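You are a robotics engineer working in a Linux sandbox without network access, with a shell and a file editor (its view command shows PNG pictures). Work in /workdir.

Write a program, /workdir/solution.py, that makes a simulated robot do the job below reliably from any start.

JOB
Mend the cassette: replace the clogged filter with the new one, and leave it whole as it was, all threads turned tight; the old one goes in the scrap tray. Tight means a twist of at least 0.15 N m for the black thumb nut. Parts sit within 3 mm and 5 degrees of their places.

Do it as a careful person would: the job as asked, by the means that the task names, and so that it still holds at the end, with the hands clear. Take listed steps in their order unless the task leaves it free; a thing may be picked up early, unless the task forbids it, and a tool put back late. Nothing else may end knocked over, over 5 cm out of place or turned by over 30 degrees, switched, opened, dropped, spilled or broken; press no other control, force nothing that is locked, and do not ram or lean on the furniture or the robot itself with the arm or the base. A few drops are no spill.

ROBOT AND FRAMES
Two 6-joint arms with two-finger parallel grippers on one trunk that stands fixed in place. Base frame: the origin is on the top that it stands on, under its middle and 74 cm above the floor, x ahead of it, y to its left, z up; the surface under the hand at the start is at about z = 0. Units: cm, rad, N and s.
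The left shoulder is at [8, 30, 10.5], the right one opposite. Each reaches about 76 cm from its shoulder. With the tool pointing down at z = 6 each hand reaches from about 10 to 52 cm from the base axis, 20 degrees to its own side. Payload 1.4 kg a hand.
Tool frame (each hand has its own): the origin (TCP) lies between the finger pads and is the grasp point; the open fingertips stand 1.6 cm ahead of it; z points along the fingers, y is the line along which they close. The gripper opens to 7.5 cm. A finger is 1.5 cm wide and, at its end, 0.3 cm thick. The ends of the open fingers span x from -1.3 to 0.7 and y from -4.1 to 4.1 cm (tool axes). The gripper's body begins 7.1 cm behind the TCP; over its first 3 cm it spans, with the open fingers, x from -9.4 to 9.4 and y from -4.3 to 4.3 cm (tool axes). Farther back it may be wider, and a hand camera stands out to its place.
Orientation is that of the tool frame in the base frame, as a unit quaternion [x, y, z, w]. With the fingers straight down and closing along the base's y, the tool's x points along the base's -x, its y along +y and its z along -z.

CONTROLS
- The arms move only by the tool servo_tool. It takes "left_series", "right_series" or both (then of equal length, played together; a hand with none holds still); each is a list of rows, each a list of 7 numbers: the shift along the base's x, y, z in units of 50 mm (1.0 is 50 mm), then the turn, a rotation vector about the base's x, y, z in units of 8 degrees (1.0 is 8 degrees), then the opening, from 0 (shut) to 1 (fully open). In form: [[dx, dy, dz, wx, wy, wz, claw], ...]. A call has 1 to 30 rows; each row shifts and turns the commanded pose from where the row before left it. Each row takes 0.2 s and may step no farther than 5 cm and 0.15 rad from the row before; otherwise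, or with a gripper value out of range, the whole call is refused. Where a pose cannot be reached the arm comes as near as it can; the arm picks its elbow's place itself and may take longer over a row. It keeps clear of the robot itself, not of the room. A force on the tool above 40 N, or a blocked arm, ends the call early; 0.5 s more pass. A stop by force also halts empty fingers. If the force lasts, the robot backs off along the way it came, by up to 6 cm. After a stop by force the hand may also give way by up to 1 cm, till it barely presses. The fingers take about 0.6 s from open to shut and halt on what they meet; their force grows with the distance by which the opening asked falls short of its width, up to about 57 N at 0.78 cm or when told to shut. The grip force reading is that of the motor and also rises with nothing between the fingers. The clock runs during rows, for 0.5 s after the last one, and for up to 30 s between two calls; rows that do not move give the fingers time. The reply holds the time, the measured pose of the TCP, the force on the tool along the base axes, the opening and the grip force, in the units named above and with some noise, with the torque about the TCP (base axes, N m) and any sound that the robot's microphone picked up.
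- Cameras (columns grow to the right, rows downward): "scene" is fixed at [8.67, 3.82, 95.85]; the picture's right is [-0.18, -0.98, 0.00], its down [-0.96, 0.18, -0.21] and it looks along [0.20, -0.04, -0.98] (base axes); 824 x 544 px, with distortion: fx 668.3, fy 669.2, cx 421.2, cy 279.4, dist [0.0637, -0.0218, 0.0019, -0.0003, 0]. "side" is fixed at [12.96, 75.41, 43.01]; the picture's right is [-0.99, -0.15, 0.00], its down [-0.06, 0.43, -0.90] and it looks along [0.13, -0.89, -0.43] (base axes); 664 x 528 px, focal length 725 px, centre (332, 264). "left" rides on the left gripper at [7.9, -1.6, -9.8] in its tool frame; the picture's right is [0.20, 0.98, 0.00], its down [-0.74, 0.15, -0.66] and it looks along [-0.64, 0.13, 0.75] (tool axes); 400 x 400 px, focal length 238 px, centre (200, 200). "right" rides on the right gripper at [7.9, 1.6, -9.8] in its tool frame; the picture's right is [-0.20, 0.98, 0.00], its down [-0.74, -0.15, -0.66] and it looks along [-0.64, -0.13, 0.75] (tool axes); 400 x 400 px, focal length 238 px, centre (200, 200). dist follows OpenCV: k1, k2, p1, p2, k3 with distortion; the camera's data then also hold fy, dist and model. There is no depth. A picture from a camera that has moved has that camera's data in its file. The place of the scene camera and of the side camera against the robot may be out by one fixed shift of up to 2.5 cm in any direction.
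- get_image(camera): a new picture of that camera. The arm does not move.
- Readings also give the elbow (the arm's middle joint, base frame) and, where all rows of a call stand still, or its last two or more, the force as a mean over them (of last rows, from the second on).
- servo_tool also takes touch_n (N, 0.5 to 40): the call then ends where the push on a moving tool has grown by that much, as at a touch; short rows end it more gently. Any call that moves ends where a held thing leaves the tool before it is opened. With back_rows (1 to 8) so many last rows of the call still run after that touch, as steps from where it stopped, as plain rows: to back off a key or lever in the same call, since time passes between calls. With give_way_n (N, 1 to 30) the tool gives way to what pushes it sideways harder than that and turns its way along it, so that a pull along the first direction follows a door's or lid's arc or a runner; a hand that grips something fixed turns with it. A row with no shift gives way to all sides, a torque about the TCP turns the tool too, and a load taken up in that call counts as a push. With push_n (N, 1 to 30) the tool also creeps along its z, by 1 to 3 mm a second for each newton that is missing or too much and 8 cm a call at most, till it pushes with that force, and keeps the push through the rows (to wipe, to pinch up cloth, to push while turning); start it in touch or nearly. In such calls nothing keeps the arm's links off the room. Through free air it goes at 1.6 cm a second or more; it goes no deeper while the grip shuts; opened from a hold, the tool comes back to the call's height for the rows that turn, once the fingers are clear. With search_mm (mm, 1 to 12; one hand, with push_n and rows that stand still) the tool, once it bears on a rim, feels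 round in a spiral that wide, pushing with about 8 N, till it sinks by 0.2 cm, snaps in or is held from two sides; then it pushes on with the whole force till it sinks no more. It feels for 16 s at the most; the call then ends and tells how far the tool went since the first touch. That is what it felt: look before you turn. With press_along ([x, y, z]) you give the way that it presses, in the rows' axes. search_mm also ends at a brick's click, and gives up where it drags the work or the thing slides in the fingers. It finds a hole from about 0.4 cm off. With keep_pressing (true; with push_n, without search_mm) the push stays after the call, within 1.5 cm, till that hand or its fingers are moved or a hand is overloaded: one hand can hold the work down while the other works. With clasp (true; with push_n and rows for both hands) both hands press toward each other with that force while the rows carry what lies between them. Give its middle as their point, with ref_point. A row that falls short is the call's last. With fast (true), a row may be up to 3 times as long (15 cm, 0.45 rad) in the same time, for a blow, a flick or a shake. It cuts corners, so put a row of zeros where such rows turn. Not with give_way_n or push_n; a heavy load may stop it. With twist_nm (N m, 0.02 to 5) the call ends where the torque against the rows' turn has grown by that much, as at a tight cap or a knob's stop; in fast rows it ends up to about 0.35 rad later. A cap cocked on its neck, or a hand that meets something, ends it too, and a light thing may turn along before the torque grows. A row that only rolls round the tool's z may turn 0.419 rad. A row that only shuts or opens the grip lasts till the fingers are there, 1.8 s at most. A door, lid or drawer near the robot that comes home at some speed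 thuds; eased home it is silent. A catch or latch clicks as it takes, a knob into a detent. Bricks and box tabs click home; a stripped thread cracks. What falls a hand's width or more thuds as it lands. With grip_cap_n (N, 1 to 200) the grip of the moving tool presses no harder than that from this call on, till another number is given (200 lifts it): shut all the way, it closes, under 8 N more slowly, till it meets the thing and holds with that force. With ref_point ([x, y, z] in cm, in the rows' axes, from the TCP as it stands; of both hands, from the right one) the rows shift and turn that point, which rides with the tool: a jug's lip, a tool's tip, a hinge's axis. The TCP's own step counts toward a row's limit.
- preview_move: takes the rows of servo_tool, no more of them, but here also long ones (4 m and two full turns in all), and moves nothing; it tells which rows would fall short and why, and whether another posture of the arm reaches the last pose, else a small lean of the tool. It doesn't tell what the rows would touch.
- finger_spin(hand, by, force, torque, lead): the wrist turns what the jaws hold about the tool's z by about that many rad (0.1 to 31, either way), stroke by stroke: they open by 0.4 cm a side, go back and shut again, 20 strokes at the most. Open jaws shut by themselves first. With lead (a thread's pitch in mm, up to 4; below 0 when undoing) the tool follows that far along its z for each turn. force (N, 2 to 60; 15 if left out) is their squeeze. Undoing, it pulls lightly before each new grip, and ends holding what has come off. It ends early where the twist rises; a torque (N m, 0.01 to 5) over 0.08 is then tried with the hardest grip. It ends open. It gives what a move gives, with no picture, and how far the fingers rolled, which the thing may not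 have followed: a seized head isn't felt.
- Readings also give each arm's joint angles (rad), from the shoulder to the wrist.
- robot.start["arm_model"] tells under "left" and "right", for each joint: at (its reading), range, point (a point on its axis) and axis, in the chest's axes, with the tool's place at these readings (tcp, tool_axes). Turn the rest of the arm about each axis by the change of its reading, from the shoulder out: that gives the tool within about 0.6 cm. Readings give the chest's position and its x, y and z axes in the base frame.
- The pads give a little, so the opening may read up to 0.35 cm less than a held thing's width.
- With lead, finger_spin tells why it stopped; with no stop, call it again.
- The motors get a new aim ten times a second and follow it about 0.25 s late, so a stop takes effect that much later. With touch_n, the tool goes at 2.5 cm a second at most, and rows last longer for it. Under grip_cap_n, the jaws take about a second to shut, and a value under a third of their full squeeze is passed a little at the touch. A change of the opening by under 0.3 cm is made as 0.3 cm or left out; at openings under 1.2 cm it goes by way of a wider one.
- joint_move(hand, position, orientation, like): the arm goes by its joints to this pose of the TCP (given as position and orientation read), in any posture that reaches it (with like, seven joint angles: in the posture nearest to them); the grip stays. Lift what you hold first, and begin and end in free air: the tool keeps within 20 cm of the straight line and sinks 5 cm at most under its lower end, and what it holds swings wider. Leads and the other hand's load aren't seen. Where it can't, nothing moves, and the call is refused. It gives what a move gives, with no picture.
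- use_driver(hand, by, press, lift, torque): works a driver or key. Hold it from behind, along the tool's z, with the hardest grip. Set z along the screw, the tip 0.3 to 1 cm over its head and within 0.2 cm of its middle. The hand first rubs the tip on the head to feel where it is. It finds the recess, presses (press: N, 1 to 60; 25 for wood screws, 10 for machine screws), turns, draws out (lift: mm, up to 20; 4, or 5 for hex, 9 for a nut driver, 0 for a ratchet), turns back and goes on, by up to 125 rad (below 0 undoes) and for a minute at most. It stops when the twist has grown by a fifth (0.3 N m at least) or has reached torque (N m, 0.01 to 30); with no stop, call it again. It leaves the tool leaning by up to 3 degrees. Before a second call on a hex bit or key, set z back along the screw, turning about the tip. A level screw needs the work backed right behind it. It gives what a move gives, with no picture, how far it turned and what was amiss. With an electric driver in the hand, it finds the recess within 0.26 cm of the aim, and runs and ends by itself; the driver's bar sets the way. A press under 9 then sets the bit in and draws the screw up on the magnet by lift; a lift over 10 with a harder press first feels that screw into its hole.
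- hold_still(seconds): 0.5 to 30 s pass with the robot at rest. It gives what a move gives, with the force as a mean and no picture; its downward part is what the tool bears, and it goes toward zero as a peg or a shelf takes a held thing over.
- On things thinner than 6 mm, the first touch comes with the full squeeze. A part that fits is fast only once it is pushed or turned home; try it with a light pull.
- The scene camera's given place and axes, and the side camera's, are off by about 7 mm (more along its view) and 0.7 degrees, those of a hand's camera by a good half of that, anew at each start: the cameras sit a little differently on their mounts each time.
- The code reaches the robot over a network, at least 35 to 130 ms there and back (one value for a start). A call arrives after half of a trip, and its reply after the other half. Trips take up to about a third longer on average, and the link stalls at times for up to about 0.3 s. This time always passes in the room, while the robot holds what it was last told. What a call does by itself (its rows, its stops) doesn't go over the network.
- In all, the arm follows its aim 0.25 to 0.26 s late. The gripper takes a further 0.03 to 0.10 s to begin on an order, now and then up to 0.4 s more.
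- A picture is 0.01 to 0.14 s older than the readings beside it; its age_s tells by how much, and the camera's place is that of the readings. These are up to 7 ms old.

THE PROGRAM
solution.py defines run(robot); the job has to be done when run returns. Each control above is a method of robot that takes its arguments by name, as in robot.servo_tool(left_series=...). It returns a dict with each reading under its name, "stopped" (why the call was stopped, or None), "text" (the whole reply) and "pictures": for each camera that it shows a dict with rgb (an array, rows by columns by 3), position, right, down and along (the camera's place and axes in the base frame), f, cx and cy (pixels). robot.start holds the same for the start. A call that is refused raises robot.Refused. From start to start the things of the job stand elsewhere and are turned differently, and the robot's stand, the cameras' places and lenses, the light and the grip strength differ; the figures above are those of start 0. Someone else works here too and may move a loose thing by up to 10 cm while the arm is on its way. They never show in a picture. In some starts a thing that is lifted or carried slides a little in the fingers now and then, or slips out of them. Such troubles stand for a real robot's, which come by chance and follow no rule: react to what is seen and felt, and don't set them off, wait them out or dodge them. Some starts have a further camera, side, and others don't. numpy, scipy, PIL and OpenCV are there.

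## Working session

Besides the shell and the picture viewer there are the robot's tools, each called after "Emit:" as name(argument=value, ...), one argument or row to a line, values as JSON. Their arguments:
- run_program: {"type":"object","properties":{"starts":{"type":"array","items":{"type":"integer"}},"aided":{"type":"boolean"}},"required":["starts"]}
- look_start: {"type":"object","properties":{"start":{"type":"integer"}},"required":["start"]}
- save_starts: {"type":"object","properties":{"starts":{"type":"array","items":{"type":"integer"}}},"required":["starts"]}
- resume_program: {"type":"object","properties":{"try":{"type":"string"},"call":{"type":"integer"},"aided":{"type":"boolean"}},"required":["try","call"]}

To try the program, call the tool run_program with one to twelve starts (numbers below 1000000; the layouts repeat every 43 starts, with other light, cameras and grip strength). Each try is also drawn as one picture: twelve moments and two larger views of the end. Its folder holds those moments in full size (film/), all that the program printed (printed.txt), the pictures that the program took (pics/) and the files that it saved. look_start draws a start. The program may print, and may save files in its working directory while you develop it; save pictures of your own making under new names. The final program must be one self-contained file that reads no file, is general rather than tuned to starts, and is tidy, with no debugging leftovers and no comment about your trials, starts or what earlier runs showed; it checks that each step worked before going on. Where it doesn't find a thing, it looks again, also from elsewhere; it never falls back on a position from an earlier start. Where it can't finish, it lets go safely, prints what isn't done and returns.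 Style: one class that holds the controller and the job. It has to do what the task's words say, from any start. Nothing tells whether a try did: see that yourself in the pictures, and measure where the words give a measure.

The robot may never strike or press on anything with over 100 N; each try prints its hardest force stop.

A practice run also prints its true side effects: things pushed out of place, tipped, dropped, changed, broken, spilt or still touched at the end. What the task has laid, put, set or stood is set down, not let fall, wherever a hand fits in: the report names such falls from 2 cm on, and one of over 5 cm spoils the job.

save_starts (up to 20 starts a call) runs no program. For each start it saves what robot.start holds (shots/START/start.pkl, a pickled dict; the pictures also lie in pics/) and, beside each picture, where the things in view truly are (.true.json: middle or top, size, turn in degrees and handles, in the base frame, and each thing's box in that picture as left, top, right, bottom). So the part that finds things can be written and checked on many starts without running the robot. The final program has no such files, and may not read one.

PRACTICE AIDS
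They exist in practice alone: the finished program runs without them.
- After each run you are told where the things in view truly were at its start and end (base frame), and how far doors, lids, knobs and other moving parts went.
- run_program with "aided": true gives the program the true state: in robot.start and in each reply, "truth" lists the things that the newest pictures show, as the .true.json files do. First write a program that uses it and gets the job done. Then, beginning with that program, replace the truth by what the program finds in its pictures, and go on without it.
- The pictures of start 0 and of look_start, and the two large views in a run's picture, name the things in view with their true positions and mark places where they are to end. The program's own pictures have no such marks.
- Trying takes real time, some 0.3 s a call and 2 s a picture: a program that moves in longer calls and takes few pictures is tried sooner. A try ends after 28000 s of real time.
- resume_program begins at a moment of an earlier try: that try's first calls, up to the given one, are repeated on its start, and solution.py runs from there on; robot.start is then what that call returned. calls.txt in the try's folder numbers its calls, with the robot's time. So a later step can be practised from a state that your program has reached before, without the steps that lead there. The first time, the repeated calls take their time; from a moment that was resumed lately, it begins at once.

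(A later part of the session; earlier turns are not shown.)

```bash
cd /workdir/v; cat 5find.py 6plan.py
```

```text
    def spot(self, view, thing, middle, radius):
        """The best fit of a thing around a point, but not onto a like thing that is known there."""
        def fitted(place, start=None):
            guess, _, spread = self.expect(view, thing, place)
            spread = spread + np.diag([1, 1, *self.freedom(thing), .07]) ** 2
            fit = self.fit(view, thing, guess, spread, start, (12, 8) * (thing.fallen and start is None))
            fit.place, fit.score = eye @ fit.pose, fit.share ** 2 * fit.matched.mean() ** .5
            return fit

        eye, yaw = self.eye(view.hand, view.q, view.slack), self.state[thing.slot][2]
        others = [self.state[other.slot][:2] for other in self.loose if other is not thing and other.shape is thing.shape]
        levels = (0, 1.5, 3, 4.5) if thing.fallen else (thing.level,)
        pitches = (0, -.15, .15) if self.freedom(thing)[2] else (0,)
        fits = [fitted(place @ flat(0, 0, np.pi * (np.cos(yaw_of(place) - yaw) < 0)) @ pose(turn=(0, pitch, 0)))
                for level in levels for place in self.candidates(view, thing, middle, radius, level) for pitch in pitches
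                if all(np.linalg.norm(place[:2, 3] - other) > 2 for other in others)]
        best = max(fits, key=lambda fit: fit.score, default=None)
        if best and thing.name == "grille" and best.share > .45:
            place = best.place if thing.fallen else flat(*best.place[:2, 3], yaw_of(best.place), thing.level)
            shifts = [pose((slots * SLOT, 0, 0)) for slots in (-4, -3, -2, -1, 1, 2, 3, 4)]
            best = max([best, *(fitted(place @ shift, best.pose @ shift) for shift in shifts)],
                       key=lambda fit: fit.share + .05 * fit.matched.mean() - .012 * np.linalg.norm(fit.place[:2, 3] - middle))
        return best

    def recognise(self, view, thing):
        """Finds a thing in a view and learns from it. Returns how far from its supposed place it was, or None."""
        def convincing(fit, share=.84, shown=.2):
            return fit and fit.share > share and fit.shown.mean() > shown and fit.surprise < 30

        before = self.place_of(thing)
        guess, slope, spread = self.expect(view, thing)
        fit = self.fit(view, thing, guess, spread)
        if not convincing(fit, .93) or np.trace(spread[:2, :2]) > .3:
            found = self.spot(view, thing, before[:2, 3], 12)
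            fits = [fit] + ([self.fit(view, thing, guess, spread, found.pose)] if found else [])
            fit = max(fits, key=lambda fit: fit.share * (fit.shown.mean() > .2) - .003 * fit.surprise)
            if convincing(found, max(.84, convincing(fit) * (fit.share + .06)), .45):
                off, errors = np.linalg.norm((found.place - before)[:3, 3]), np.r_[self.arms[view.hand].errors]
                if off < 4.5:  # then the arm's model may be at fault as well
                    self.doubt[errors, errors] += np.r_[off / 4, off / 4, .15 * ERROR_SPREAD[2:]] ** 2
                self.suppose(thing, found.place, 3, .3)
                guess, slope, spread = self.expect(view, thing)
                fit = found
            elif not convincing(fit):
                return None
        spread = spread + np.diag(max(5 * (.92 - fit.share), thing.shape.vague) * np.repeat((1, .05), 3)) ** 2
        self.learn(self.fit(view, thing, guess, spread, fit.pose), guess, slope, spread)
        change = difference(self.place_of(thing), before)
        return np.linalg.norm(change[:3]) + np.linalg.norm(change[3:]) * (thing.shape.size[0] - thing.shape.size[1]) / 2

    def see(self, hand, thing):
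        return self.recognise(self.photograph(hand), thing)

    def viewpoints(self, hand, place, size):
        """Yields poses of the tool from which its camera shows a thing of this size well, the best first."""
        arm = self.arms[hand]
        points = apply(place, np.mgrid[-1:1:9j, -1:1:3j, 1:2].reshape(3, -1).T * (size[0] / 2 + .7, size[1] / 2 + .7, size[2]))
        hidden, heading, options = cv2.dilate(self.blind_spots(hand), np.ones((9, 9))), yaw_of(-self.tool(hand)), []
        heights = [(CARRY, 0)] if arm.held else [(CARRY + .7, 0), (13, 0), (16, 0), (16, .2)]
        for turn, (z, lean), back, aside in product(np.arange(12) * np.pi / 6 + yaw_of(place), heights,
                                                    (-3, 0, 3, 6, 10, 15), (-6, 0, 6)):
            goal = self.leaning(hand, down(*place[:2, 3], z, turn) @ pose((back, aside, 0)), lean)
            if 12 < goal[0, 3] < (36 if arm.held else 41) and abs(self.roll_for(hand, goal)) < 1.9:
                seen = apply(inverse(goal @ arm.camera), points)
                cells = np.clip(project(arm.lens, seen), 0, len(hidden) - 1).astype(int)
                unseen = hidden[cells[:, 1], cells[:, 0]].mean()
                if unseen < .5:
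                    options.append((unseen + np.linalg.norm(seen, axis=1).mean() / 60
                                    + .03 * abs(wrap(turn - heading)) + .2 * lean, goal))
        for _, goal in sorted(options, key=lambda option: option[0])[:400]:
            if self.room(hand, goal, self.hulls(hand)[2:]) > .05:
                yield goal

    def locate(self, hand, thing, looks=1):
        """Looks at a thing from so many sides. Returns whether it was seen."""
        sides, seen = [], 0
        for _ in range(looks + 2):
            goal = next((goal for goal in self.viewpoints(hand, self.place_of(thing), thing.shape.size)
                         if all(abs(wrap(yaw_of(goal) - side)) > .7 for side in sides)), None)
            if goal is None or seen >= looks:
                break
            sides.append(yaw_of(goal))
            self.travel(hand, goal)
            off = self.see(hand, thing)
            if off is not None:
                sides, seen = ([], .5) if off > 4 else (sides, int(seen) + 1)
        return seen > 0

    def survey(self):
        """Yields views of all the table that the empty hands can reach, the middle first."""
        for hand in sorted(HANDS, key=lambda hand: self.arms[hand].resting):
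            arm = self.arms[hand]
            for bearing, far, roll in ((-.55, 1, 0), (-1.1, 1, 0), (-1.1, 0, 0), (-.5, 0, 0), (0, 0, .1), (0, 0, 1.2),
                                       (0, 1, 1.2), (0, 1, 0), (.6, 1, 0)):
                radius, z, lean = (31, 17, .12) if far else (18, 16, 0)
                upright = flat(*arm.points[0, :2], bearing * SIDE[hand]) @ down(radius, 0, z, roll * SIDE[hand])
                goal = next((goal for goal in (self.leaning(hand, upright, angle) for angle in np.arange(lean, .45, .04))
                             if self.room(hand, goal) > .02), None)
                if goal is not None and not arm.held:
                    self.travel(hand, goal)
                    yield self.photograph(hand)

    def nearer_hands(self, thing):
        return sorted(HANDS, key=lambda hand: -SIDE[hand] * self.state[thing.slot][1])

    def search(self, thing, views):
        """Searches views for a thing and has a closer look at the likeliest places. Returns whether it was found."""
        def verify(fit):
            self.suppose(thing, fit.place, 2, .1)
            return any(self.locate(hand, thing, 1 + thing.fallen) for hand in self.nearer_hands(thing))

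        hints = []
        for view in views:
            eye = self.eye(view.hand, view.q, view.slack)
            fit = self.spot(view, thing, eye[:2, 3] + 17 * eye[:2, 2], 19)
            if fit and fit.share > .93 and fit.score > .65:
                if verify(fit):
                    return True
            elif fit:
                hints.append(fit)
        return any(verify(fit) for fit in sorted(hints, key=lambda fit: -fit.score)[:3])

    def find(self, thing, hand=None):
        """Looks for a thing where it was last, and failing that all over the table."""
        hands = sorted(self.nearer_hands(thing), key=lambda other: other != hand)
        if not (any(self.locate(other, thing, 1 + thing.fallen) for other in hands) or self.search(thing, self.survey())):
            raise Trouble(f"the {thing.name} cannot be found")

    # ------------------------------------------------------------ room on the table

    def cassette(self):
        return flat(*self.state[self.stack[-1].slot])

    def stud(self, hand):
        """The place of the stud on a hand's side."""
        place = self.cassette()
        return apply(place, (STUD * SIDE[hand] * np.sign(place[1, 0]), 0, 0))[:2]

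    def boxes(self, ignored=None):
        """The corners of the cassette and of the known things around it."""
        boxes = [apply(self.place_of(thing), corners(thing.shape.size)) for thing in self.loose if thing is not ignored]
        return boxes + ([] if ignored is self.stack[0] else [apply(self.cassette(), corners((22.8, 6, STUD_TOP)))])

    def footprints(self, boxes):
        covered = np.zeros(self.votes.shape, np.uint8)
        for box in boxes:
            cv2.fillConvexPoly(covered, cv2.convexHull(np.rint((box[:, :2] - (MAP_X[0], MAP_Y[0])) / CELL).astype(np.int32)), 1)
        return covered

    def colours(self, view):
        """The chroma of the map's cells where a view shows them well and no known thing is in the way."""
        eye, hidden = self.eye(view.hand, view.q, view.slack), view.hidden.astype(np.uint8)
        for box in self.boxes():
            if (apply(inverse(eye), box)[:, 2] > 1).all():
                hide(hidden, view.picture, apply(inverse(eye), box))
        masked = SimpleNamespace(**{**vars(view), "hidden": cv2.dilate(hidden, np.ones((7, 7))) > 0})
        colours = self.ground(masked, chroma(view.rgb), 0, MAP_X, MAP_Y)
        colours[np.hypot(MAP_X - eye[0, 3], MAP_Y[:, None] - eye[1, 3]) > 1.6 * eye[2, 3]] = np.nan
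        return colours

    def vote(self, view, weight=1, tolerance=1):
        """Enters into the map where a view shows bare table and where something else."""
        unlike = np.linalg.norm((self.colours(view) - self.arms[view.hand].table_colour) / (.09, .13), axis=2)
        self.votes += weight * (2 * (unlike < 1) - (unlike >= tolerance))

    def chart(self, views):
        """Maps the bare table, and from it how far to the side each arm may go."""
        self.votes = 1.0 * cv2.dilate(self.footprints(self.boxes()), np.ones((9, 9)))
        for hand, arm in self.arms.items():
            colours = np.vstack([self.colours(view).reshape(-1, 2) for view in views if view.hand == hand])
            bluish = np.abs(colours[:, 1] - np.nanpercentile(colours[:, 1], 80)) < .1
            arm.table_colour = np.median(colours[bluish], axis=0)
        for view in views:
            self.vote(view)
        bare = MAP_Y[(self.votes > 0).sum(1) * CELL > 8]
        for hand, arm in self.arms.items():
            arm.bound = max(arm.bound, (bare * SIDE[hand]).max() - 1)

    def margins(self, places, size, ignored=None, kept=()):
        """How far a thing of this size would stay from all else and from the boxes kept free, at each row of x, y and yaw."""
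        free = cv2.medianBlur((self.votes > 0).astype(np.uint8), 3) & ~self.footprints([*self.boxes(ignored), *kept])
        clearance = (cv2.distanceTransform(np.pad(free, 1), cv2.DIST_L2, 5)[1:-1, 1:-1] - .5) * CELL
        along, across = np.mgrid[-.5:.5:15j, -.5:.5:3j].reshape(2, -1) * np.reshape(size[:2], (2, 1))
        x, y, yaw = np.transpose(places)[..., None]
        columns = (x + along * np.cos(yaw) - across * np.sin(yaw) - MAP_X[0]) / CELL
        rows = (y + along * np.sin(yaw) + across * np.cos(yaw) - MAP_Y[0]) / CELL
        return map_coordinates(clearance, [rows, columns], order=1).min(1)

    def reaches(self, points):
        """The distances of points from each arm's base."""
        return {hand: np.linalg.norm(points - arm.points[0, :2], axis=-1) for hand, arm in self.arms.items()}

    def carrier(self, thing):
        return next((hand for hand, arm in self.arms.items() if arm.held is thing), None)

    def grips(self, thing, hands, depth):
        """Yields ever less handy sets of hands with their poses in the thing's frame."""
        length, hand = thing.shape.size[0], self.carrier(thing)
        if hand:
            yield [(hand, inverse(self.arms[hand].grasp))]
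        elif length < 5:
            yield [(hand, down(0, 0, depth, turn)) for hand in hands for turn in np.arange(12) * np.pi / 6]
        else:
            for shift, lean in ((0, 0), (0, .1), (.1, 0), (.1, .1), (.18, .1), (.28, .1), (.28, .25)):
                yield [(hand, down(x * length, 0, depth + .5 * lean, turn) @ pose(turn=(0, pitch, 0)))
                       for hand, turn, x, pitch in product(hands, (0, np.pi), {shift, -shift}, {lean, -lean})]

    def finger_clash(self, thing, goal):
        """Over how many cells of the map the open fingers, which widen upward, would meet other things at this pose."""
        clash = 0
        for box in [] if thing in self.stack else self.boxes(thing):
            height = box[:, 2].max() - goal[2, 3] + TIP
            fingers = corners((1.5 + .9 * height, thing.shape.size[1] + 2 + .3 * height, 0)) - (.45 * height, 0, 0)
            clash += (height > .1) * (self.footprints([box]) & self.footprints([apply(goal, fingers)])).sum()
        return clash

    def plan(self, thing, targets, hands=HANDS, source=None, depth=None):
        """A hand and a grip that take a thing from where it lies to one of the targets, or None."""
        sources = [source] if source is not None else [] if self.carrier(thing) else [self.place_of(thing)]
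        if depth is None:
            depth = TIP + (.45 if thing.shape is FILTER else .25 * any(place[2, 3] > .3 for place in sources))
        cramped = None
        for grips in self.grips(thing, hands, depth):
            options = []
            for (hand, grip), target in product(grips, targets):
                goals = [place @ grip for place in (*sources, target)]
                roll = max(abs(self.roll_for(hand, goal)) for goal in goals)
                far = max(self.reaches(goal[:2, 3])[hand] for goal in goals)
                room = min(self.room(hand, raised(goal, rise)) for goal in goals for rise in (0, 3)) if roll < 2 and far < 54 else -1
                if room > .07 and (self.carrier(thing) or thing.tried.count((hand, grip.round(1).tolist())) < 2):
                    clash = self.finger_clash(thing, goals[0]) if sources and source is None else 0
                    merit = min(room, .2) - far / 150 - roll / 50 - clash ** .5
                    options.append(SimpleNamespace(hand=hand, grip=grip, target=target, merit=merit, clash=clash))
            best = max(options, key=lambda option: option.merit, default=None)
            if best and not best.clash:
                return best
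            if best and (not cramped or best.clash < cramped.clash / 2):
                cramped = best
        return cramped

    def parking_place(self, thing, hands=HANDS, onward=(), least=1.2, kept=()):
        """A bare place to which one of the hands can carry a thing, and from which it can go onward; or None."""
        hand, size = self.carrier(thing), thing.shape.size
        now = self.tool(hand) @ self.arms[hand].grasp if hand else self.place_of(thing)
        here, hands = np.r_[now[:2, 3], yaw_of(now)], [hand] if hand else hands
        turns = np.arange(-7, 8) * np.pi / 15 if size[0] > 5 else np.zeros(1)
        places = np.array(list(product(np.arange(12, 39), np.arange(-60, 61), here[2] + turns)))
        reach = np.min([self.reaches(places[:, :2])[hand] for hand in hands], axis=0)
        places, reach = (values[(17 < reach) & (reach < 39)] for values in (places, reach))
        margins = self.margins(places, size, thing, kept)
        long, way = size[0] > 5, np.linalg.norm(places[:, :2] - here[:2], axis=1)
        to_side = np.min([self.arms[side].bound - places[:, 1] * SIDE[side] for side in HANDS], axis=0)
        cost = (np.maximum((4 if long else 5.5) - margins, 0) ** 2 + np.maximum(np.abs(reach - 28) - 7, 0)
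                + np.maximum(19 - np.hypot(*places[:, :2].T), 0) + .3 * np.maximum(18 - to_side, 0)
                + .5 * np.abs(places[:, 2] - here[2]) + .1 * (way if long else np.abs(reach - 24)))
        cost[margins < least] = np.inf
        for _ in range(60):
            if cost.min() == np.inf:
                break
            best = places[cost.argmin()]
            if self.plan(thing, [flat(*best)], hands) and (not onward or self.plan_empty_handed(thing, onward, flat(*best))):
                return flat(*best)
            cost[np.linalg.norm((places - best) * (1, 1, 5), axis=1) < 3] = np.inf
        return None

    def room_for_layers(self):
        """The boxes that the grille and the screen are going to take up on the table."""
        layer, kept = self.stack[-1], []
        for _ in range(2):
            place = self.parking_place(layer, kept=kept)
            kept += [] if place is None else [apply(place, corners(layer.shape.size))]
        return kept

    def plan_empty_handed(self, thing, targets, source):
        return self.plan(SimpleNamespace(**vars(thing)), targets, source=source)

    def way_is_clear(self, start, end):
        """Whether the cassette can slide straight from one x, y and yaw to another."""
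        margins = self.margins(between(start, end, 25), (22.8, 6), self.stack[0])
        return margins.min() > min(1.0, margins[0] - .3, margins[-1] - .3)

    def work_place(self):
        """The x, y and yaw at which both hands get at the cassette with ease: where it is, if that will do."""
        grille = self.stack[-1]
        here = self.state[grille.slot].copy()
        places = np.vstack([here, np.mgrid[16:35, -14:15, .6:2.6:.1].reshape(3, -1).T])
        places[:, 2] = here[2] + wrap(places[:, 2] - here[2], np.pi)
        along = np.c_[np.cos(places[:, 2]), np.sin(places[:, 2])] * np.sign(np.sin(places[:, 2:]))
        near, far = np.sort(list(self.reaches(places[:, :2]).values()), axis=0)
        excess = [12 * (np.abs(along[:, 0]) - .4), 2 * (3 - self.margins(places, (22.8, 6), self.stack[0])),
                  near - 36, .3 * (far - 39), .5 * (24 - places[:, 0])]
        for hand in HANDS:
            studs = places[:, :2] + along * STUD * SIDE[hand]
            excess += [self.reaches(studs)[hand] - 34, 21 - self.reaches(studs)[hand], 21 - np.linalg.norm(studs, axis=1)]
        cost = (np.maximum(excess, 0) ** 2).sum(0) + .05 * np.linalg.norm((places - here) * (1, 1, 8), axis=1)
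        cost[0] -= 5
        for i in np.argsort(cost)[:1500]:
            if i == 0 or self.way_is_clear(here, places[i]) and self.plan(grille, [flat(*places[i], grille.level)], depth=.3):
                return places[i]
        raise Trouble("there is no room to work on the cassette")
```

```bash
cd /workdir/v; cat 7hand.py
```

```text
    # ------------------------------------------------------------ handling things

    def persist(self, step, *arguments, tries=7):
        """Does a step, and begins it again from a fresh look when it goes wrong."""
        for left in reversed(range(tries)):
            try:
                if self.lost:
                    self.find(self.lost)
                    self.lost = None
                return step(*arguments)
            except (Trouble, self.robot.Refused) as trouble:
                if not left:
                    raise
                print(f"Trying again: {trouble}.")
                self.withdraw()

    def withdraw(self):
        """Lets go of the cassette and lifts both hands clear of everything, as far as they can."""
        for hand, arm in self.arms.items():
            with suppress(Trouble, self.robot.Refused):
                if not arm.held and arm.gap < 7.5:
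                    self.let_go(hand, self.reading[hand + "_finger_gap"])
                elif self.tool(hand)[2, 3] < CARRY - 1:
                    self.rise(hand, 2)

    def lose(self, hand):
        """Notes that the load has left the fingers."""
        arm = self.arms[hand]
        thing, arm.held = arm.held, None
        place, thing.fallen, self.lost = self.tool(hand) @ arm.grasp, True, thing
        self.lay(thing, flat(*place[:2, 3], yaw_of(place)), 3, .3)
        raise Trouble(f"the {thing.name} slipped out of the {hand} hand")

    def lay(self, thing, place, cm=.3, rad=.02):
        """Notes that a thing now lies about on its own."""
        thing.level = place[2, 3]
        self.suppose(thing, place, cm, rad)
        self.loose = [other for other in self.loose if other is not thing] + [thing]

    def descend(self, hand, goal, step=.2):
        """Goes gently down to a pose. Returns how far above it the tool stays."""
        steps = 1 + int(np.linalg.norm(goal[:3, 3] - self.tool(hand)[:3, 3]) / step)
        self.wiggle(hand, list(np.linspace(self.arms[hand].q, self.line(hand, goal)[-1], steps + 1)[1:]))
        return self.tool(hand)[2, 3] - goal[2, 3]

    def approach(self, hand, thing, aim):
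        """Brings the open hand over the pose that aim() gives, and makes sure that the thing is still there."""
        self.set_gap(hand, 7.5)
        sure = self.arms[OTHER[hand]].clamping
        for _ in range(4):
            before = self.state[thing.slot].copy()
            self.travel(hand, self.overhead(hand, aim()))
            off = self.see(hand, thing)
            if sure if off is None else off < .8:
                return
            if off is None:
                self.find(thing, hand)
                sure = True
            if distance(self.state[thing.slot], before) > 3:
                break
        raise Trouble(f"the {thing.name} was not where it had been")

    def grasp(self, hand, goal, width, force):
        """Comes down around something of this width and closes on it. Fingertips meant for the table feel for it."""
        stop = raised(goal, .3) if goal[2, 3] < TIP + .2 else goal
        self.set_gap(hand, max(width + 1.2, 4))
        self.move(hand, raised(goal, 2))
        self.settle(hand, raised(goal, 1.5), .2)
        if self.descend(hand, stop, .4) < .3 and self.settle(hand, stop, .15) < .4:
            if stop is not goal:
                self.descend(hand, at_height(goal, TIP - .25))
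            if abs(self.set_gap(hand, 0, force) - width + .1) < .4:
                return
        self.let_go(hand, width)
        raise Trouble(f"the {hand} hand did not get its grip")

    def let_go(self, hand, width):
        """Opens the fingers a little and lifts them clear."""
        arm = self.arms[hand]
        if arm.clamping:
            self.suppose(self.stack[-1], self.cassette(), .3, .02)
        arm.held, arm.clamping, arm.lag = None, False, np.zeros(6)
        self.set_gap(hand, np.clip(width + 1, 4, 7.5))
        self.rise(hand, 2.2)
        self.set_gap(hand, 7.5)

    def take(self, thing, targets, hands=HANDS):
        """Takes a thing so that it can go to one of the targets, by way of the table if need be. Returns the plan."""
        plan = self.plan(thing, targets, hands)
        if plan is None:
            self.park(thing, onward=targets)
            plan = self.plan(thing, targets, hands)
        if plan is None:
            raise Trouble(f"the {thing.name} cannot be brought to its place")
        hand, arm = plan.hand, self.arms[plan.hand]
        if arm.held is not thing:
            self.approach(hand, thing, lambda: self.place_of(thing) @ plan.grip)
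            thing.tried.append((hand, plan.grip.round(1).tolist()))
            self.grasp(hand, self.place_of(thing) @ plan.grip, thing.shape.size[1], GRIP)
            thing.tried = []
            self.lift(hand, thing, plan.grip)
        return plan

    def lift(self, hand, thing, grip):
        """Lifts a gripped thing straight off the cassette or the table."""
        arm, place = self.arms[hand], self.place_of(thing)
        straight = STUD_TOP + .6 - place[2, 3] if place[2, 3] > 2 else 2.2
        if thing is self.stack[-1]:
            self.stack.pop()
            self.suppose(self.stack[-1], place, .3, .02)
        self.loose = [other for other in self.loose if other is not thing]
        arm.held, arm.grasp, thing.fallen = thing, inverse(grip), False
        self.rise(hand, max(straight, 1.5))
        self.photograph(hand)

    def set_down(self, hand, place):
        arm = self.arms[hand]
        thing = arm.held
        self.travel(hand, self.overhead(hand, place @ inverse(arm.grasp)))
        self.photograph(hand)
        goal = place @ inverse(arm.grasp)
        self.move(hand, raised(goal, max(3.5 - place[2, 3], 1.5)))
        self.settle(hand, raised(goal, max(3.2 - place[2, 3], 1.2)), .25)
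        if self.descend(hand, raised(goal, -.15), .4) > .6:
            self.votes[self.footprints([apply(place, corners(thing.shape.size) * .5)]) > 0] = -8
            self.move(hand, self.overhead(hand, goal))
            raise Trouble(f"something is under the {thing.name}")
        self.lay(thing, at_height(self.tool(hand) @ arm.grasp, place[2, 3]))
        self.let_go(hand, thing.shape.size[1])

    def park(self, thing, hands=HANDS, onward=()):
        """Lays a thing on a bare part of the table; where room is short, the screen goes on the grille."""
        grille = self.things["grille"]
        may_stack = thing.name == "screen" and grille in self.loose and not onward
        kept = self.room_for_layers() if thing.shape is NUT else ()
        place = self.parking_place(thing, hands, onward, 2.4 if may_stack else 1.2, kept)
        if place is None and not may_stack:
            raise Trouble(f"there is no room to put the {thing.name} down")
        if place is None:
            hand = self.take(thing, [raised(self.place_of(grille), .8)]).hand
            self.locate(hand, grille)
            place = raised(self.place_of(grille), .8)
        else:
            hand = self.take(thing, [place], hands).hand
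            for goal in islice(self.viewpoints(hand, place, thing.shape.size), 1):
                self.travel(hand, goal)
                self.vote(self.photograph(hand), 8, 1.8)
            if self.margins([[*place[:2, 3], yaw_of(place)]], thing.shape.size)[0] < .7:
                raise Trouble(f"the place meant for the {thing.name} is not free")
        self.set_down(hand, place)

    def stir(self, hand, goal, within):
        """Rubs the load round and round on what it rests on, until it sinks. Returns whether it did."""
        arm = self.arms[hand]
        for inner, outer in ((.05, .2), (.2, .35), (.35, .55)):
            path, q = [], arm.q
            for i, radius in enumerate(np.linspace(inner, outer, 22)):
                q = self.joints_for(hand, pose((radius * np.cos(i * .6), radius * np.sin(i * .6), 0)) @ goal, q)
                path.append(q)
            self.wiggle(hand, path + [self.joints_for(hand, goal, q)])
            if self.sunk(hand, goal, within):
                return True
        return False

    def sunk(self, hand, goal, within):
        """Whether both ends of the load have come down as far as they would with the tool at the goal."""
        arm = self.arms[hand]
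        meant = goal @ arm.grasp
        self.photograph(hand)
        ends = np.outer((-1, 1), (arm.held.shape.size[0] / 2 - 1.3, 0, 0))
        return (apply(self.tool(hand) @ arm.grasp, ends) - apply(meant, ends))[:, 2].max() < within

    def guide_home(self, hand, seat, entry):
        """Lowers the load into a seat whose guides it meets at the height entry above it."""
        arm = self.arms[hand]
        self.travel(hand, raised(seat @ inverse(arm.grasp), entry + 1.2))
        self.photograph(hand)
        goal = seat @ inverse(arm.grasp)
        self.settle(hand, raised(goal, entry + .35), .08)
        for height, within in ((entry - .5, .25), (-.1, .5)):
            stop = raised(goal, height)
            self.descend(hand, stop)
            if not (self.sunk(hand, stop, within) or self.stir(hand, stop, within)):
                self.suppose(self.stack[-1], self.cassette(), .5, .03)
                self.move(hand, raised(goal, entry + 1.2), .5)
                raise Trouble(f"the {arm.held.name} did not go home")
            goal = seat @ inverse(arm.grasp)

    def build_in(self, thing):
        """Puts the next layer into the cassette."""
        below, level = self.stack[-1], SEATS[thing.name]
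        turns = [flat(0, 0, turn, level) for turn in ((0, np.pi) if "filter" in thing.name else (0,))]
        plan = self.take(thing, [self.cassette() @ turn for turn in turns])
        turn = min(turns, key=lambda turn: np.abs(self.cassette() @ turn - plan.target).sum())
        if not self.locate(plan.hand, below, 2):
            self.find(below)
        seat = self.cassette() @ turn
        self.guide_home(plan.hand, seat, (SEATS["screen"] if "filter" in thing.name else STUD_TOP) - level)
        self.let_go(plan.hand, thing.shape.size[1])
        thing.level = level
        self.suppose(thing, self.cassette(), .25, .015)
        self.stack.append(thing)

    def in_tray(self, thing):
        """Whether a thing is seen to lie inside the tray."""
        tray = self.things["tray"]
        self.find(tray)
        if not thing.fallen:
            return False
        self.find(thing)
        points = apply(inverse(self.place_of(tray)) @ self.place_of(thing), corners(thing.shape.size)[::2])
        return (np.abs(points) < (10.75, 5, 2)).all()

    def discard(self, thing):
        tray = self.things["tray"]

        def targets():
            return [self.place_of(tray) @ flat(0, 0, turn, .4) for turn in (0, np.pi)]

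        if self.carrier(thing) or not self.in_tray(thing):
            self.locate(self.take(thing, targets()).hand, tray)
            plan = self.take(thing, targets())
            self.set_down(plan.hand, plan.target)
            thing.fallen = True
            self.suppose(thing, self.place_of(thing), .5, .03)
            if not self.in_tray(thing):
                raise Trouble(f"the {thing.name} does not lie in the tray")

    def shift_cassette(self, end):
        """Slides the cassette to an x, y and yaw, just skimming the table."""
        grille = self.stack[-1]
        plan = self.plan(grille, [flat(*end, grille.level)], depth=.3)
        if plan is None:
            raise Trouble("the cassette cannot be moved")
        hand, arm = plan.hand, self.arms[plan.hand]
        self.approach(hand, grille, lambda: self.place_of(grille) @ plan.grip)
        start = self.state[grille.slot].copy()
        self.home = start if self.home is None else self.home
        self.grasp(hand, self.place_of(grille) @ plan.grip, 5.6, 40)
        path = [arm.q]
        for place in between(start, end, 3 + int(distance(end, start) / .7)):
            path.append(self.joints_for(hand, flat(*place, grille.level + .4) @ plan.grip, path[-1]))
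            if path[-1] is None:
                path.pop()
                break
        self.follow(hand, path[1:])
        self.descend(hand, at_height(self.tool(hand), grille.level + plan.grip[2, 3] - .1))
        self.suppose(grille, self.tool(hand) @ inverse(plan.grip), .6, .05)
        self.let_go(hand, 5.6)
        self.find(grille, hand)
        if distance(self.state[grille.slot], end) > 1.5:
            raise Trouble("the cassette did not get to its place")
```

```bash
cd /workdir/v; cat 8nuts.py 9job.py dev.py x11.py x14.py mk.sh sm.sh ed.py
```

```text
    # ------------------------------------------------------------ the thumb nuts

    def at_stud(self, hand, roll, z=NUT_GRIP):
        """The hand's pose at the stud on its side; the roll counts from the arm's own direction."""
        x, y = self.stud(hand)
        bearing = np.arctan2(y - self.arms[hand].points[0, 1], x - self.arms[hand].points[0, 0])
        return down(x, y, z, bearing + roll)

    def roll_at_stud(self, hand):
        return wrap(yaw_of(self.tool(hand)) - yaw_of(self.at_stud(hand, 0)))

    def arc(self, hand, start, end, z, step=.14):
        """Joint angles that turn the hand about its stud, as far as they can."""
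        path, limits = [self.arms[hand].q], self.arms[hand].limits
        for roll in np.linspace(start, end, 2 + int(abs(end - start) / step))[1:]:
            q = self.joints_for(hand, self.at_stud(hand, roll, z + (roll - start) * PITCH / (2 * np.pi)), path[-1])
            if q is None or min((q - limits[:, 0]).min(), (limits[:, 1] - q).min()) < .05:
                break
            path.append(q)
        return path[1:]

    def stroke_range(self, hand):
        """The least and the greatest roll to which the hand can turn where it now is, at its stud."""
        now, z, rolls = self.roll_at_stud(hand), self.tool(hand)[2, 3], []
        for way in (-1, 1):
            path = self.arc(hand, now, now + way * 3.9, z)
            free = self.passable(hand, path) if path else 0
            clear = [self.room(hand, self.tool(hand, q)) > 0 for q in path[:free]] + [False]
            rolls.append(now + way * 3.9 / 28 * (clear.index(False) - (free < len(path))))
        if rolls[1] - rolls[0] < 1:
            raise Trouble(f"the {hand} hand has no room to turn its nut")
        return rolls

    def width_at_stud(self, hand):
        return .6 if self.undone[hand] is None else 2.6

    def nut_grip(self, hand):
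        """The height of the TCP at the nut on a hand's side."""
        return NUT_GRIP + np.clip(self.undone[hand] or 0, 0, THREAD) * PITCH / (2 * np.pi)

    def across(self, hand, turn=0.0):
        """A roll at which the hand faces across the cassette, turned outward by so much, or the nearest that has room."""
        x, y = self.stud("left") - self.stud("right")
        best = wrap(np.arctan2(-x, y) + turn * SIDE[hand] - yaw_of(-self.at_stud(hand, 0)))
        for roll in sorted(np.arange(-1.8, 1.85, .1), key=lambda roll: abs(roll - best)):
            if all(self.room(hand, self.at_stud(hand, roll, z)) > .08 for z in (NUT_GRIP, CARRY)):
                return roll
        raise Trouble(f"the {hand} hand cannot reach the cassette")

    def clamp(self, hand):
        """Holds the cassette still by the nut or the bare stud on a hand's side."""
        arm = self.arms[hand]
        if not arm.clamping:
            roll = self.across(hand, .5)
            self.approach(hand, self.stack[-1], lambda: self.at_stud(hand, roll))
            self.grasp(hand, self.at_stud(hand, roll), self.width_at_stud(hand), 10)
            arm.clamping, arm.lag = True, np.zeros(6)
            self.suppose(self.stack[-1], self.cassette(), .2, .015)

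    def unclamp(self):
        for hand, arm in self.arms.items():
            if arm.clamping:
                self.let_go(hand, self.width_at_stud(hand))

    def grip_nut(self, hand, force):
        """Takes hold of the nut on a hand's side while the other hand holds the cassette. Returns the range of a stroke."""
        self.clamp(OTHER[hand])
        roll = self.across(hand)
        self.approach(hand, self.stack[-1], lambda: self.at_stud(hand, roll))
        self.grasp(hand, self.at_stud(hand, roll, self.nut_grip(hand)), 2.6, force)
        return self.stroke_range(hand)

    def turn_to(self, hand, roll, **options):
        """Turns the hand about its stud, and with it the nut if the fingers are shut."""
        start, shut = self.roll_at_stud(hand), not self.arms[hand].gap
        path = self.arc(hand, start, roll, self.nut_grip(hand), .28 if shut else .42)
        if path:
            self.follow(hand, path, **options)
        self.undone[hand] += shut * (self.roll_at_stud(hand) - start)

    def grip_anew(self, hand, roll, force):
        self.set_gap(hand, 4.2)
        self.turn_to(hand, roll, fast=True)
        if abs(self.set_gap(hand, 0, force) - 2.5) > .4:
            self.let_go(hand, 2.6)
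            raise Trouble(f"the {hand} hand lost its nut")

    def unscrew(self, hand):
        """Takes off the nut on a hand's side, and ends holding it."""
        arm, nut = self.arms[hand], self.things[hand + " nut"]
        low, high = self.grip_nut(hand, 200 if self.undone[hand] < 1 else 30)
        for _ in range(60):
            self.turn_to(hand, high, fast=True)
            if self.undone[hand] > THREAD + 3:
                break
            self.grip_anew(hand, max(low, high - THREAD - 4 + self.undone[hand]), 30)
        self.set_gap(hand, 4.2)
        self.turn_to(hand, self.across(hand), fast=True)
        seat = self.at_stud(hand, self.roll_at_stud(hand), self.nut_grip(hand))
        self.settle(hand, seat, .1)
        self.set_gap(hand, 0, GRIP)
        arm.held, arm.grasp, self.undone[hand] = nut, inverse(down(0, 0, NUT_GRIP - SEATS["nut"], 0)), None
        self.move(hand, raised(seat, 1.5), .4)
        if self.came_along(hand, self.tool(hand)[2, 3] - seat[2, 3]):
            arm.held, self.undone[hand] = None, THREAD - 10
            self.descend(hand, seat)
            self.let_go(hand, 2.6)
            raise Trouble(f"the {nut.name} has not come off")

    def came_along(self, hand, height):
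        """Whether the cassette's end has come up with the hand."""
        grille, view = self.stack[-1], self.photograph(hand)
        place, end = self.place_of(grille), np.sign(apply(inverse(self.cassette()), self.tool(hand)[:3, 3])[0])
        matches = []
        for lift in (0, height):
            guess, _, spread = self.expect(view, grille, raised(place, lift / 2) @ pose(turn=(0, -end * lift / 2 / STUD, 0)))
            fit = self.fit(view, grille, guess, spread + np.diag([.2, .2, .1, .01, .005, .01]) ** 2)
            matches.append(fit.share - .003 * fit.surprise)
        return matches[1] > max(matches[0], .6)

    def take_off_nut(self, hand):
        if self.undone[hand] is not None:
            self.make_ready()
            self.unscrew(hand)
        self.unclamp()
        self.park(self.things[hand + " nut"], [hand])

    def start_nut(self, hand):
        """Puts the nut of a hand's side on its stud and turns it into the thread."""
        arm, nut, grille = self.arms[hand], self.things[hand + " nut"], self.stack[-1]
        level = SEATS["nut"] + THREAD * PITCH / (2 * np.pi)
        self.take(nut, [flat(*self.stud(hand), turn, level) for turn in np.arange(12) * np.pi / 6], [hand])
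        if not self.locate(hand, grille, 2):
            self.find(grille)
        roll = self.across(hand)
        self.travel(hand, self.at_stud(hand, roll, CARRY))
        self.see(hand, grille)
        turn = yaw_of(self.at_stud(hand, roll)) - yaw_of(inverse(arm.grasp))
        self.guide_home(hand, flat(*self.stud(hand), turn, level), STUD_TOP - level)
        arm.held, self.undone[hand] = None, THREAD
        self.turn_to(hand, max(roll - 1.5, -1.9), twist_nm=.2)
        self.let_go(hand, 2.6)
        self.suppose(grille, self.cassette(), .3, .02)

    def twist(self, hand):
        """The torque with which the nut resists being tightened, with some of the wrist's friction."""
        return self.reading[hand + "_wrist_torque"][2]

    def tighten(self, hand, low):
        """Turns the nut on in small steps until it is tight. Returns whether it is."""
        twists = []
        self.grip_anew(hand, max(low + 1.6, 0), 200)
        for _ in range(12):
            self.turn_to(hand, self.roll_at_stud(hand) - .12)
            twists.append(self.twist(hand))
            if min(twists[-2:]) > TIGHT and len(twists) > 1 or twists[-1] > TIGHT + .12:
                return True
        return np.median(twists[-5:]) > TIGHT - .1

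    def screw_on(self, hand):
        """Puts on the nut of a hand's side, runs it down and tightens it."""
        self.make_ready()
        if self.undone[hand] is None:
            self.start_nut(hand)
        low, high = self.grip_nut(hand, 30)
        while self.undone[hand] > -15:
            self.turn_to(hand, low, fast=self.undone[hand] > 10, twist_nm=.2)
            if (self.reading["stopped"] or self.twist(hand) > .25) and self.tighten(hand, low):
                break
            self.grip_anew(hand, high, 30)
        self.let_go(hand, 2.6)
        if not -15 < self.undone[hand] < 8:
            self.undone[hand] = max(self.undone[hand], 0)
            self.unscrew(hand)
            raise Trouble(f"the {hand} nut did not run down its thread")
        self.undone[hand] = 0.0
        self.unclamp()

    # ------------------------------------------------------------ the job

    def get_to_know_the_table(self):
        grille = self.stack[-1]
        if not self.search(grille, self.survey()):
            raise Trouble("the cassette cannot be found")
        for hand in self.nearer_hands(grille):
            self.locate(hand, grille, 3)
        self.anchor(grille)
        views = list(self.survey())
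        self.chart(views)
        for thing in (self.things["new filter"], self.things["tray"]):
            if not (self.search(thing, views) or self.search(thing, self.survey())):
                raise Trouble(f"the {thing.name} cannot be found")
            self.lay(thing, self.place_of(thing))
            views += [self.photograph(hand) for hand, arm in self.arms.items() if not arm.resting]
        self.chart(views)

    def make_ready(self):
        """Brings the cassette to where both hands get at it, unless it is there already."""
        grille = self.stack[-1]
        if self.bench is not None and distance(self.state[grille.slot], self.bench) < 3:
            return
        self.find(grille)
        place = self.work_place()
        if not np.allclose(place, self.state[grille.slot]):
            self.shift_cassette(place)
        for hand in HANDS:
            self.locate(hand, grille, 3)
        self.bench = self.state[grille.slot].copy()
        self.home = self.bench if self.home is None else self.home

    def put_cassette_back(self):
        grille = self.stack[-1]
        self.find(grille)
        if distance(self.state[grille.slot], self.home) > 1.5:
            if not self.way_is_clear(self.state[grille.slot], self.home):
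                self.chart(list(self.survey()))
                raise Trouble("the way back is not clear")
            self.shift_cassette(self.home)

    def stand_back(self):
        """Sets down what is still in the hands and takes them out of the way."""
        self.withdraw()
        for hand, arm in self.arms.items():
            with suppress(Trouble, self.robot.Refused):
                if arm.held:
                    self.persist(self.park, arm.held, tries=3)
            with suppress(Trouble, self.robot.Refused):
                if arm.held:
                    self.rest(hand)
                    self.follow(hand, self.line(hand, at_height(self.tool(hand), TIP), .4), touch_n=15)
                    self.let_go(hand, arm.held.shape.size[1])
                    arm.resting = False
        for hand in HANDS:
            with suppress(Trouble, self.robot.Refused):
                self.rest(hand)

    def steps(self):
        things = self.things
        return [("find the cassette, the new filter and the tray", self.get_to_know_the_table),
                ("bring the cassette between the hands", self.make_ready),
                *((f"take off the {hand} nut", self.take_off_nut, hand) for hand in HANDS),
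                *((f"take off the {name}", self.park, things[name]) for name in ("grille", "screen")),
                ("put the clogged filter in the scrap tray", self.discard, things["clogged filter"]),
                *((f"put in the {name}", self.build_in, things[name]) for name in ("new filter", "screen", "grille")),
                *((f"tighten the {hand} nut", self.screw_on, hand) for hand in HANDS),
                ("put the cassette back in its place", self.put_cassette_back)]

    def do(self):
        steps = self.steps()
        try:
            while steps:
                self.persist(*steps[0][1:])
                print(f"Done: {steps.pop(0)[0]}.")
        except (Trouble, self.robot.Refused) as trouble:
            print(f"Giving up: {trouble}. Not done: {'; '.join(step[0] for step in steps)}.")
        self.stand_back()


def run(robot):
    CassetteJob(robot).do()


import pickle, time
np.set_printoptions(precision=2,suppress=True,linewidth=200)
_out=open('dbg.txt','a')
def dbg(*a):
    _out.write(' '.join(('%.2f'%v if isinstance(v,(float,np.floating)) else str(v)) for v in a)+'\n');_out.flush()
print=lambda *a: dbg('PRINT',*a)
D6=np.array([1,1,1,57.3,57.3,57.3])
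def xyt(T): return np.r_[T[:3,3],np.degrees(yaw_of(T))]
class Spy:
    def __init__(s,r): s.r=r;s.start=r.start;s.log=[];s.Refused=r.Refused;s.truth={};s.note(r.start);s.n=0
    def note(s,o):
        for t in o.get('truth',[]):
            if 'centre' in t and 'nut' not in t['name']: s.truth[t['name']]=t
        nuts=[t for t in o.get('truth',[]) if 'nut' in t['name']]
        if nuts: s.truth['nuts']=nuts
    def __getattr__(s,n):
        def f(**k):
            o=getattr(s.r,n)(**k);s.log.append((n,'',k,o));s.note(o);s.n+=1
            odd={a:b for a,b in o.items() if n=='servo_tool' and (a=='stopped' and b or 'sound' in a or 'heard' in a or 'reach' in a or 'leant' in a)}
            if odd: dbg('   !!',s.n,o['time_s'],odd)
            return o
        return f
def fmt(a):
    if isinstance(a,SimpleNamespace): return getattr(a,'name',None) or (a.hand+' '+str(xyt(a.grip)) if hasattr(a,'grip') else 'view')
    if isinstance(a,np.ndarray): return str(xyt(a) if a.shape==(4,4) else a)
    if isinstance(a,(float,np.floating)): return '%.2f'%a
    return str(a) if isinstance(a,(str,int,bool,np.bool_)) or a is None else '..'
class Dev(CassetteJob):
    def __init__(s,robot):
        s.views=[];s.spy=Spy(robot);s.depth=0
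        if RESUME is None: CassetteJob.__init__(s,s.spy)
        else:
            import glob
            d=pickle.load(open(glob.glob(f'/workdir/runs/{RESUME[0]}/marks.pkl')[0],'rb'))[RESUME[1]]
            s.__dict__.update(d['job']);s.robot=s.spy;s.spy.n=d['n'];s.depth=0
            for n,t in s.things.items(): t.shape=SHAPES[n]
        s.marks={}
    def mark(s,name):
        d={k:v for k,v in s.__dict__.items() if k not in('robot','spy','views','marks')}
        for t in s.things.values(): t.shape=None
        s.marks[name]=dict(job=pickle.loads(pickle.dumps(d)),n=s.spy.n);dbg('MARK',name,'call',s.spy.n,'t',s.reading['time_s'],'cpu',time.process_time(),time.strftime('%H:%M:%S'))
        for n,t in s.things.items(): t.shape=SHAPES[n]
    def photograph(s,h):
        g=s.arms[h].grasp if s.arms[h].held else None
        v=CassetteJob.photograph(s,h)
        if g is not None: dbg(' '*s.depth+'  grasp',len(s.views),difference(inverse(g)@s.arms[h].grasp,np.eye(4))*D6)
        s.views.append(dict(n=s.spy.n,hand=h,picture=v.picture,hidden=v.hidden,gap=s.reading[h+'_finger_gap'],eye=s.eye(h),tool=s.tool(h),q=v.q,slack=v.slack,state=s.state.copy(),truth=dict(s.spy.truth),grasp=s.arms[h].grasp,held=s.arms[h].held and s.arms[h].held.name,levels={n:t.level for n,t in s.things.items()}))
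        return v
    def learn(s,fit,guess,slope,spread):
        dbg(' '*s.depth+'  learn',len(s.views)-1,'shown',fit.shown.mean(),'share',fit.share,'u %.0f'%fit.surprise,difference(inverse(guess)@fit.pose,np.eye(4))*D6)
        CassetteJob.learn(s,fit,guess,slope,spread)
    def twist(s,h):
        if s.undone[h]<6: s.show(h,fmt(s.undone[h]))
        return CassetteJob.twist(s,h)
    def show(s,h,tag=''):
        o=s.reading;T=s.tool(h)
        dbg(' '*s.depth,tag,'t',o['time_s'],T[:3,3],'tilt',np.degrees(T[:2,2]),'head %.1f'%np.degrees(yaw_of(-T)),'F',np.array(o[h+'_contact_force']),'T',np.array(o[h+'_wrist_torque']),'gap',o[h+'_finger_gap'],o[h+'_finger_force'])
    def tr(s,*names):
        T=s.spy.truth
        dbg('    truth',[(t['name'][:5],*t['centre'],t['yaw'],t['tilt']) for n in names for k in T if n in k for t in (T[k] if k=='nuts' else [T[k]])])
    def save(s):
        pickle.dump(s.marks,open('marks.pkl','wb'));pickle.dump(s.views,open('views.pkl','wb'))
        pickle.dump([(n,k,{a:b for a,b in o.items() if a not in('pictures','text','truth')}) for n,_,k,o in s.spy.log],open('calls.pkl','wb'))
def traced(name,enter):
    def f(s,*a,**k):
        head=' '*s.depth+name+' '+' '.join(map(fmt,a))
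        if enter: dbg(head,'@',s.spy.n,s.reading['time_s'])
        s.depth+=1
        try: r=getattr(CassetteJob,name)(s,*a,**k)
        finally: s.depth-=1
        if not enter: dbg(head,'->',fmt(r) if not isinstance(r,list) else np.array(r))
        return r
    setattr(Dev,name,f)
for n in 'search find locate take grasp set_down park guide_home build_in discard shift_cassette clamp unscrew screw_on stir start_nut tighten'.split(): traced(n,True)
for n in 'came_along in_tray recognise settle descend sunk parking_place work_place stroke_range'.split(): traced(n,False)
def run(robot):
    x=Dev(robot)
    try: exp(x)
    except Exception:
        import traceback;dbg(traceback.format_exc())
    finally: x.save()
RESUME=None
def exp(x):
    for name,step,*a in x.steps():
        x.persist(step,*a);x.tr('frame','screen','grille','nut','filter');x.mark(name);x.save()
    x.stand_back()
    dbg('ALL DONE')
RESUME=None
import os
_rng=np.random.default_rng(int(os.getcwd().split('start')[-1].split('_')[0])+1000*int(os.getcwd().split('/')[-1][:3]))
_names=['left nut','right nut','grille','screen','clogged filter','new filter','grille','screen']
DROPS={n:float(_rng.uniform(0,22 if 'filter' in n else 50)) for n in _rng.choice(_names,3,replace=False)}
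def _move(s,h,goal,step=2.5):
    arm=s.arms[h];n=arm.held and arm.held.name
    if n in DROPS:
        path=s.line(h,goal,step);T=.2*len(path)+.6
        if DROPS[n]<T:
            k=int(DROPS.pop(n)/T*len(path))
            if k: s.follow(h,path[:k])
            dbg('PRINT DROP',n,xyt(s.tool(h)@arm.grasp));s.set_gap(h,7.5);s.tr(n.split()[-1] if 'nut' in n else n);s.set_gap(h,0)
        DROPS[n]-=T*2
    CassetteJob.move(s,h,goal,step)
Dev.move=_move
def exp(x):
    dbg(DROPS)
    for name,step,*a in x.steps():
        x.persist(step,*a);x.tr('frame','screen','grille','nut','filter');x.mark(name);x.save()
    x.stand_back()
    dbg('ALL DONE')
#!/bin/bash
cd /workdir/v; cat [0-9]*.py dev.py x0.py $1 > ../solution.py; python3 -m py_compile ../solution.py
#!/bin/bash
for d in $(ls -d /workdir/runs/$1_start* | sort -t t -k3 -n); do echo "== $(basename $d) last: $(grep MARK $d/dbg.txt | tail -1 | cut -c6-70)"; grep -E "PRINT|Error|Trouble:|ALL DONE" $d/dbg.txt | sed 's/PRINT Trying again: //; s/the commanded pose.*//' | cut -c1-${2:-130} | uniq -c | head -${3:-9}; done
def sub(f,a,b):
    s=open('/workdir/v/'+f).read();assert s.count(a)==1,(f,s.count(a),a);open('/workdir/v/'+f,'w').write(s.replace(a,b))
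def cut(f,a,b,new):
    s=open('/workdir/v/'+f).read();i=s.index(a);j=len(s) if b is None else s.index(b,i);open('/workdir/v/'+f,'w').write(s[:i]+new+s[j:])
```

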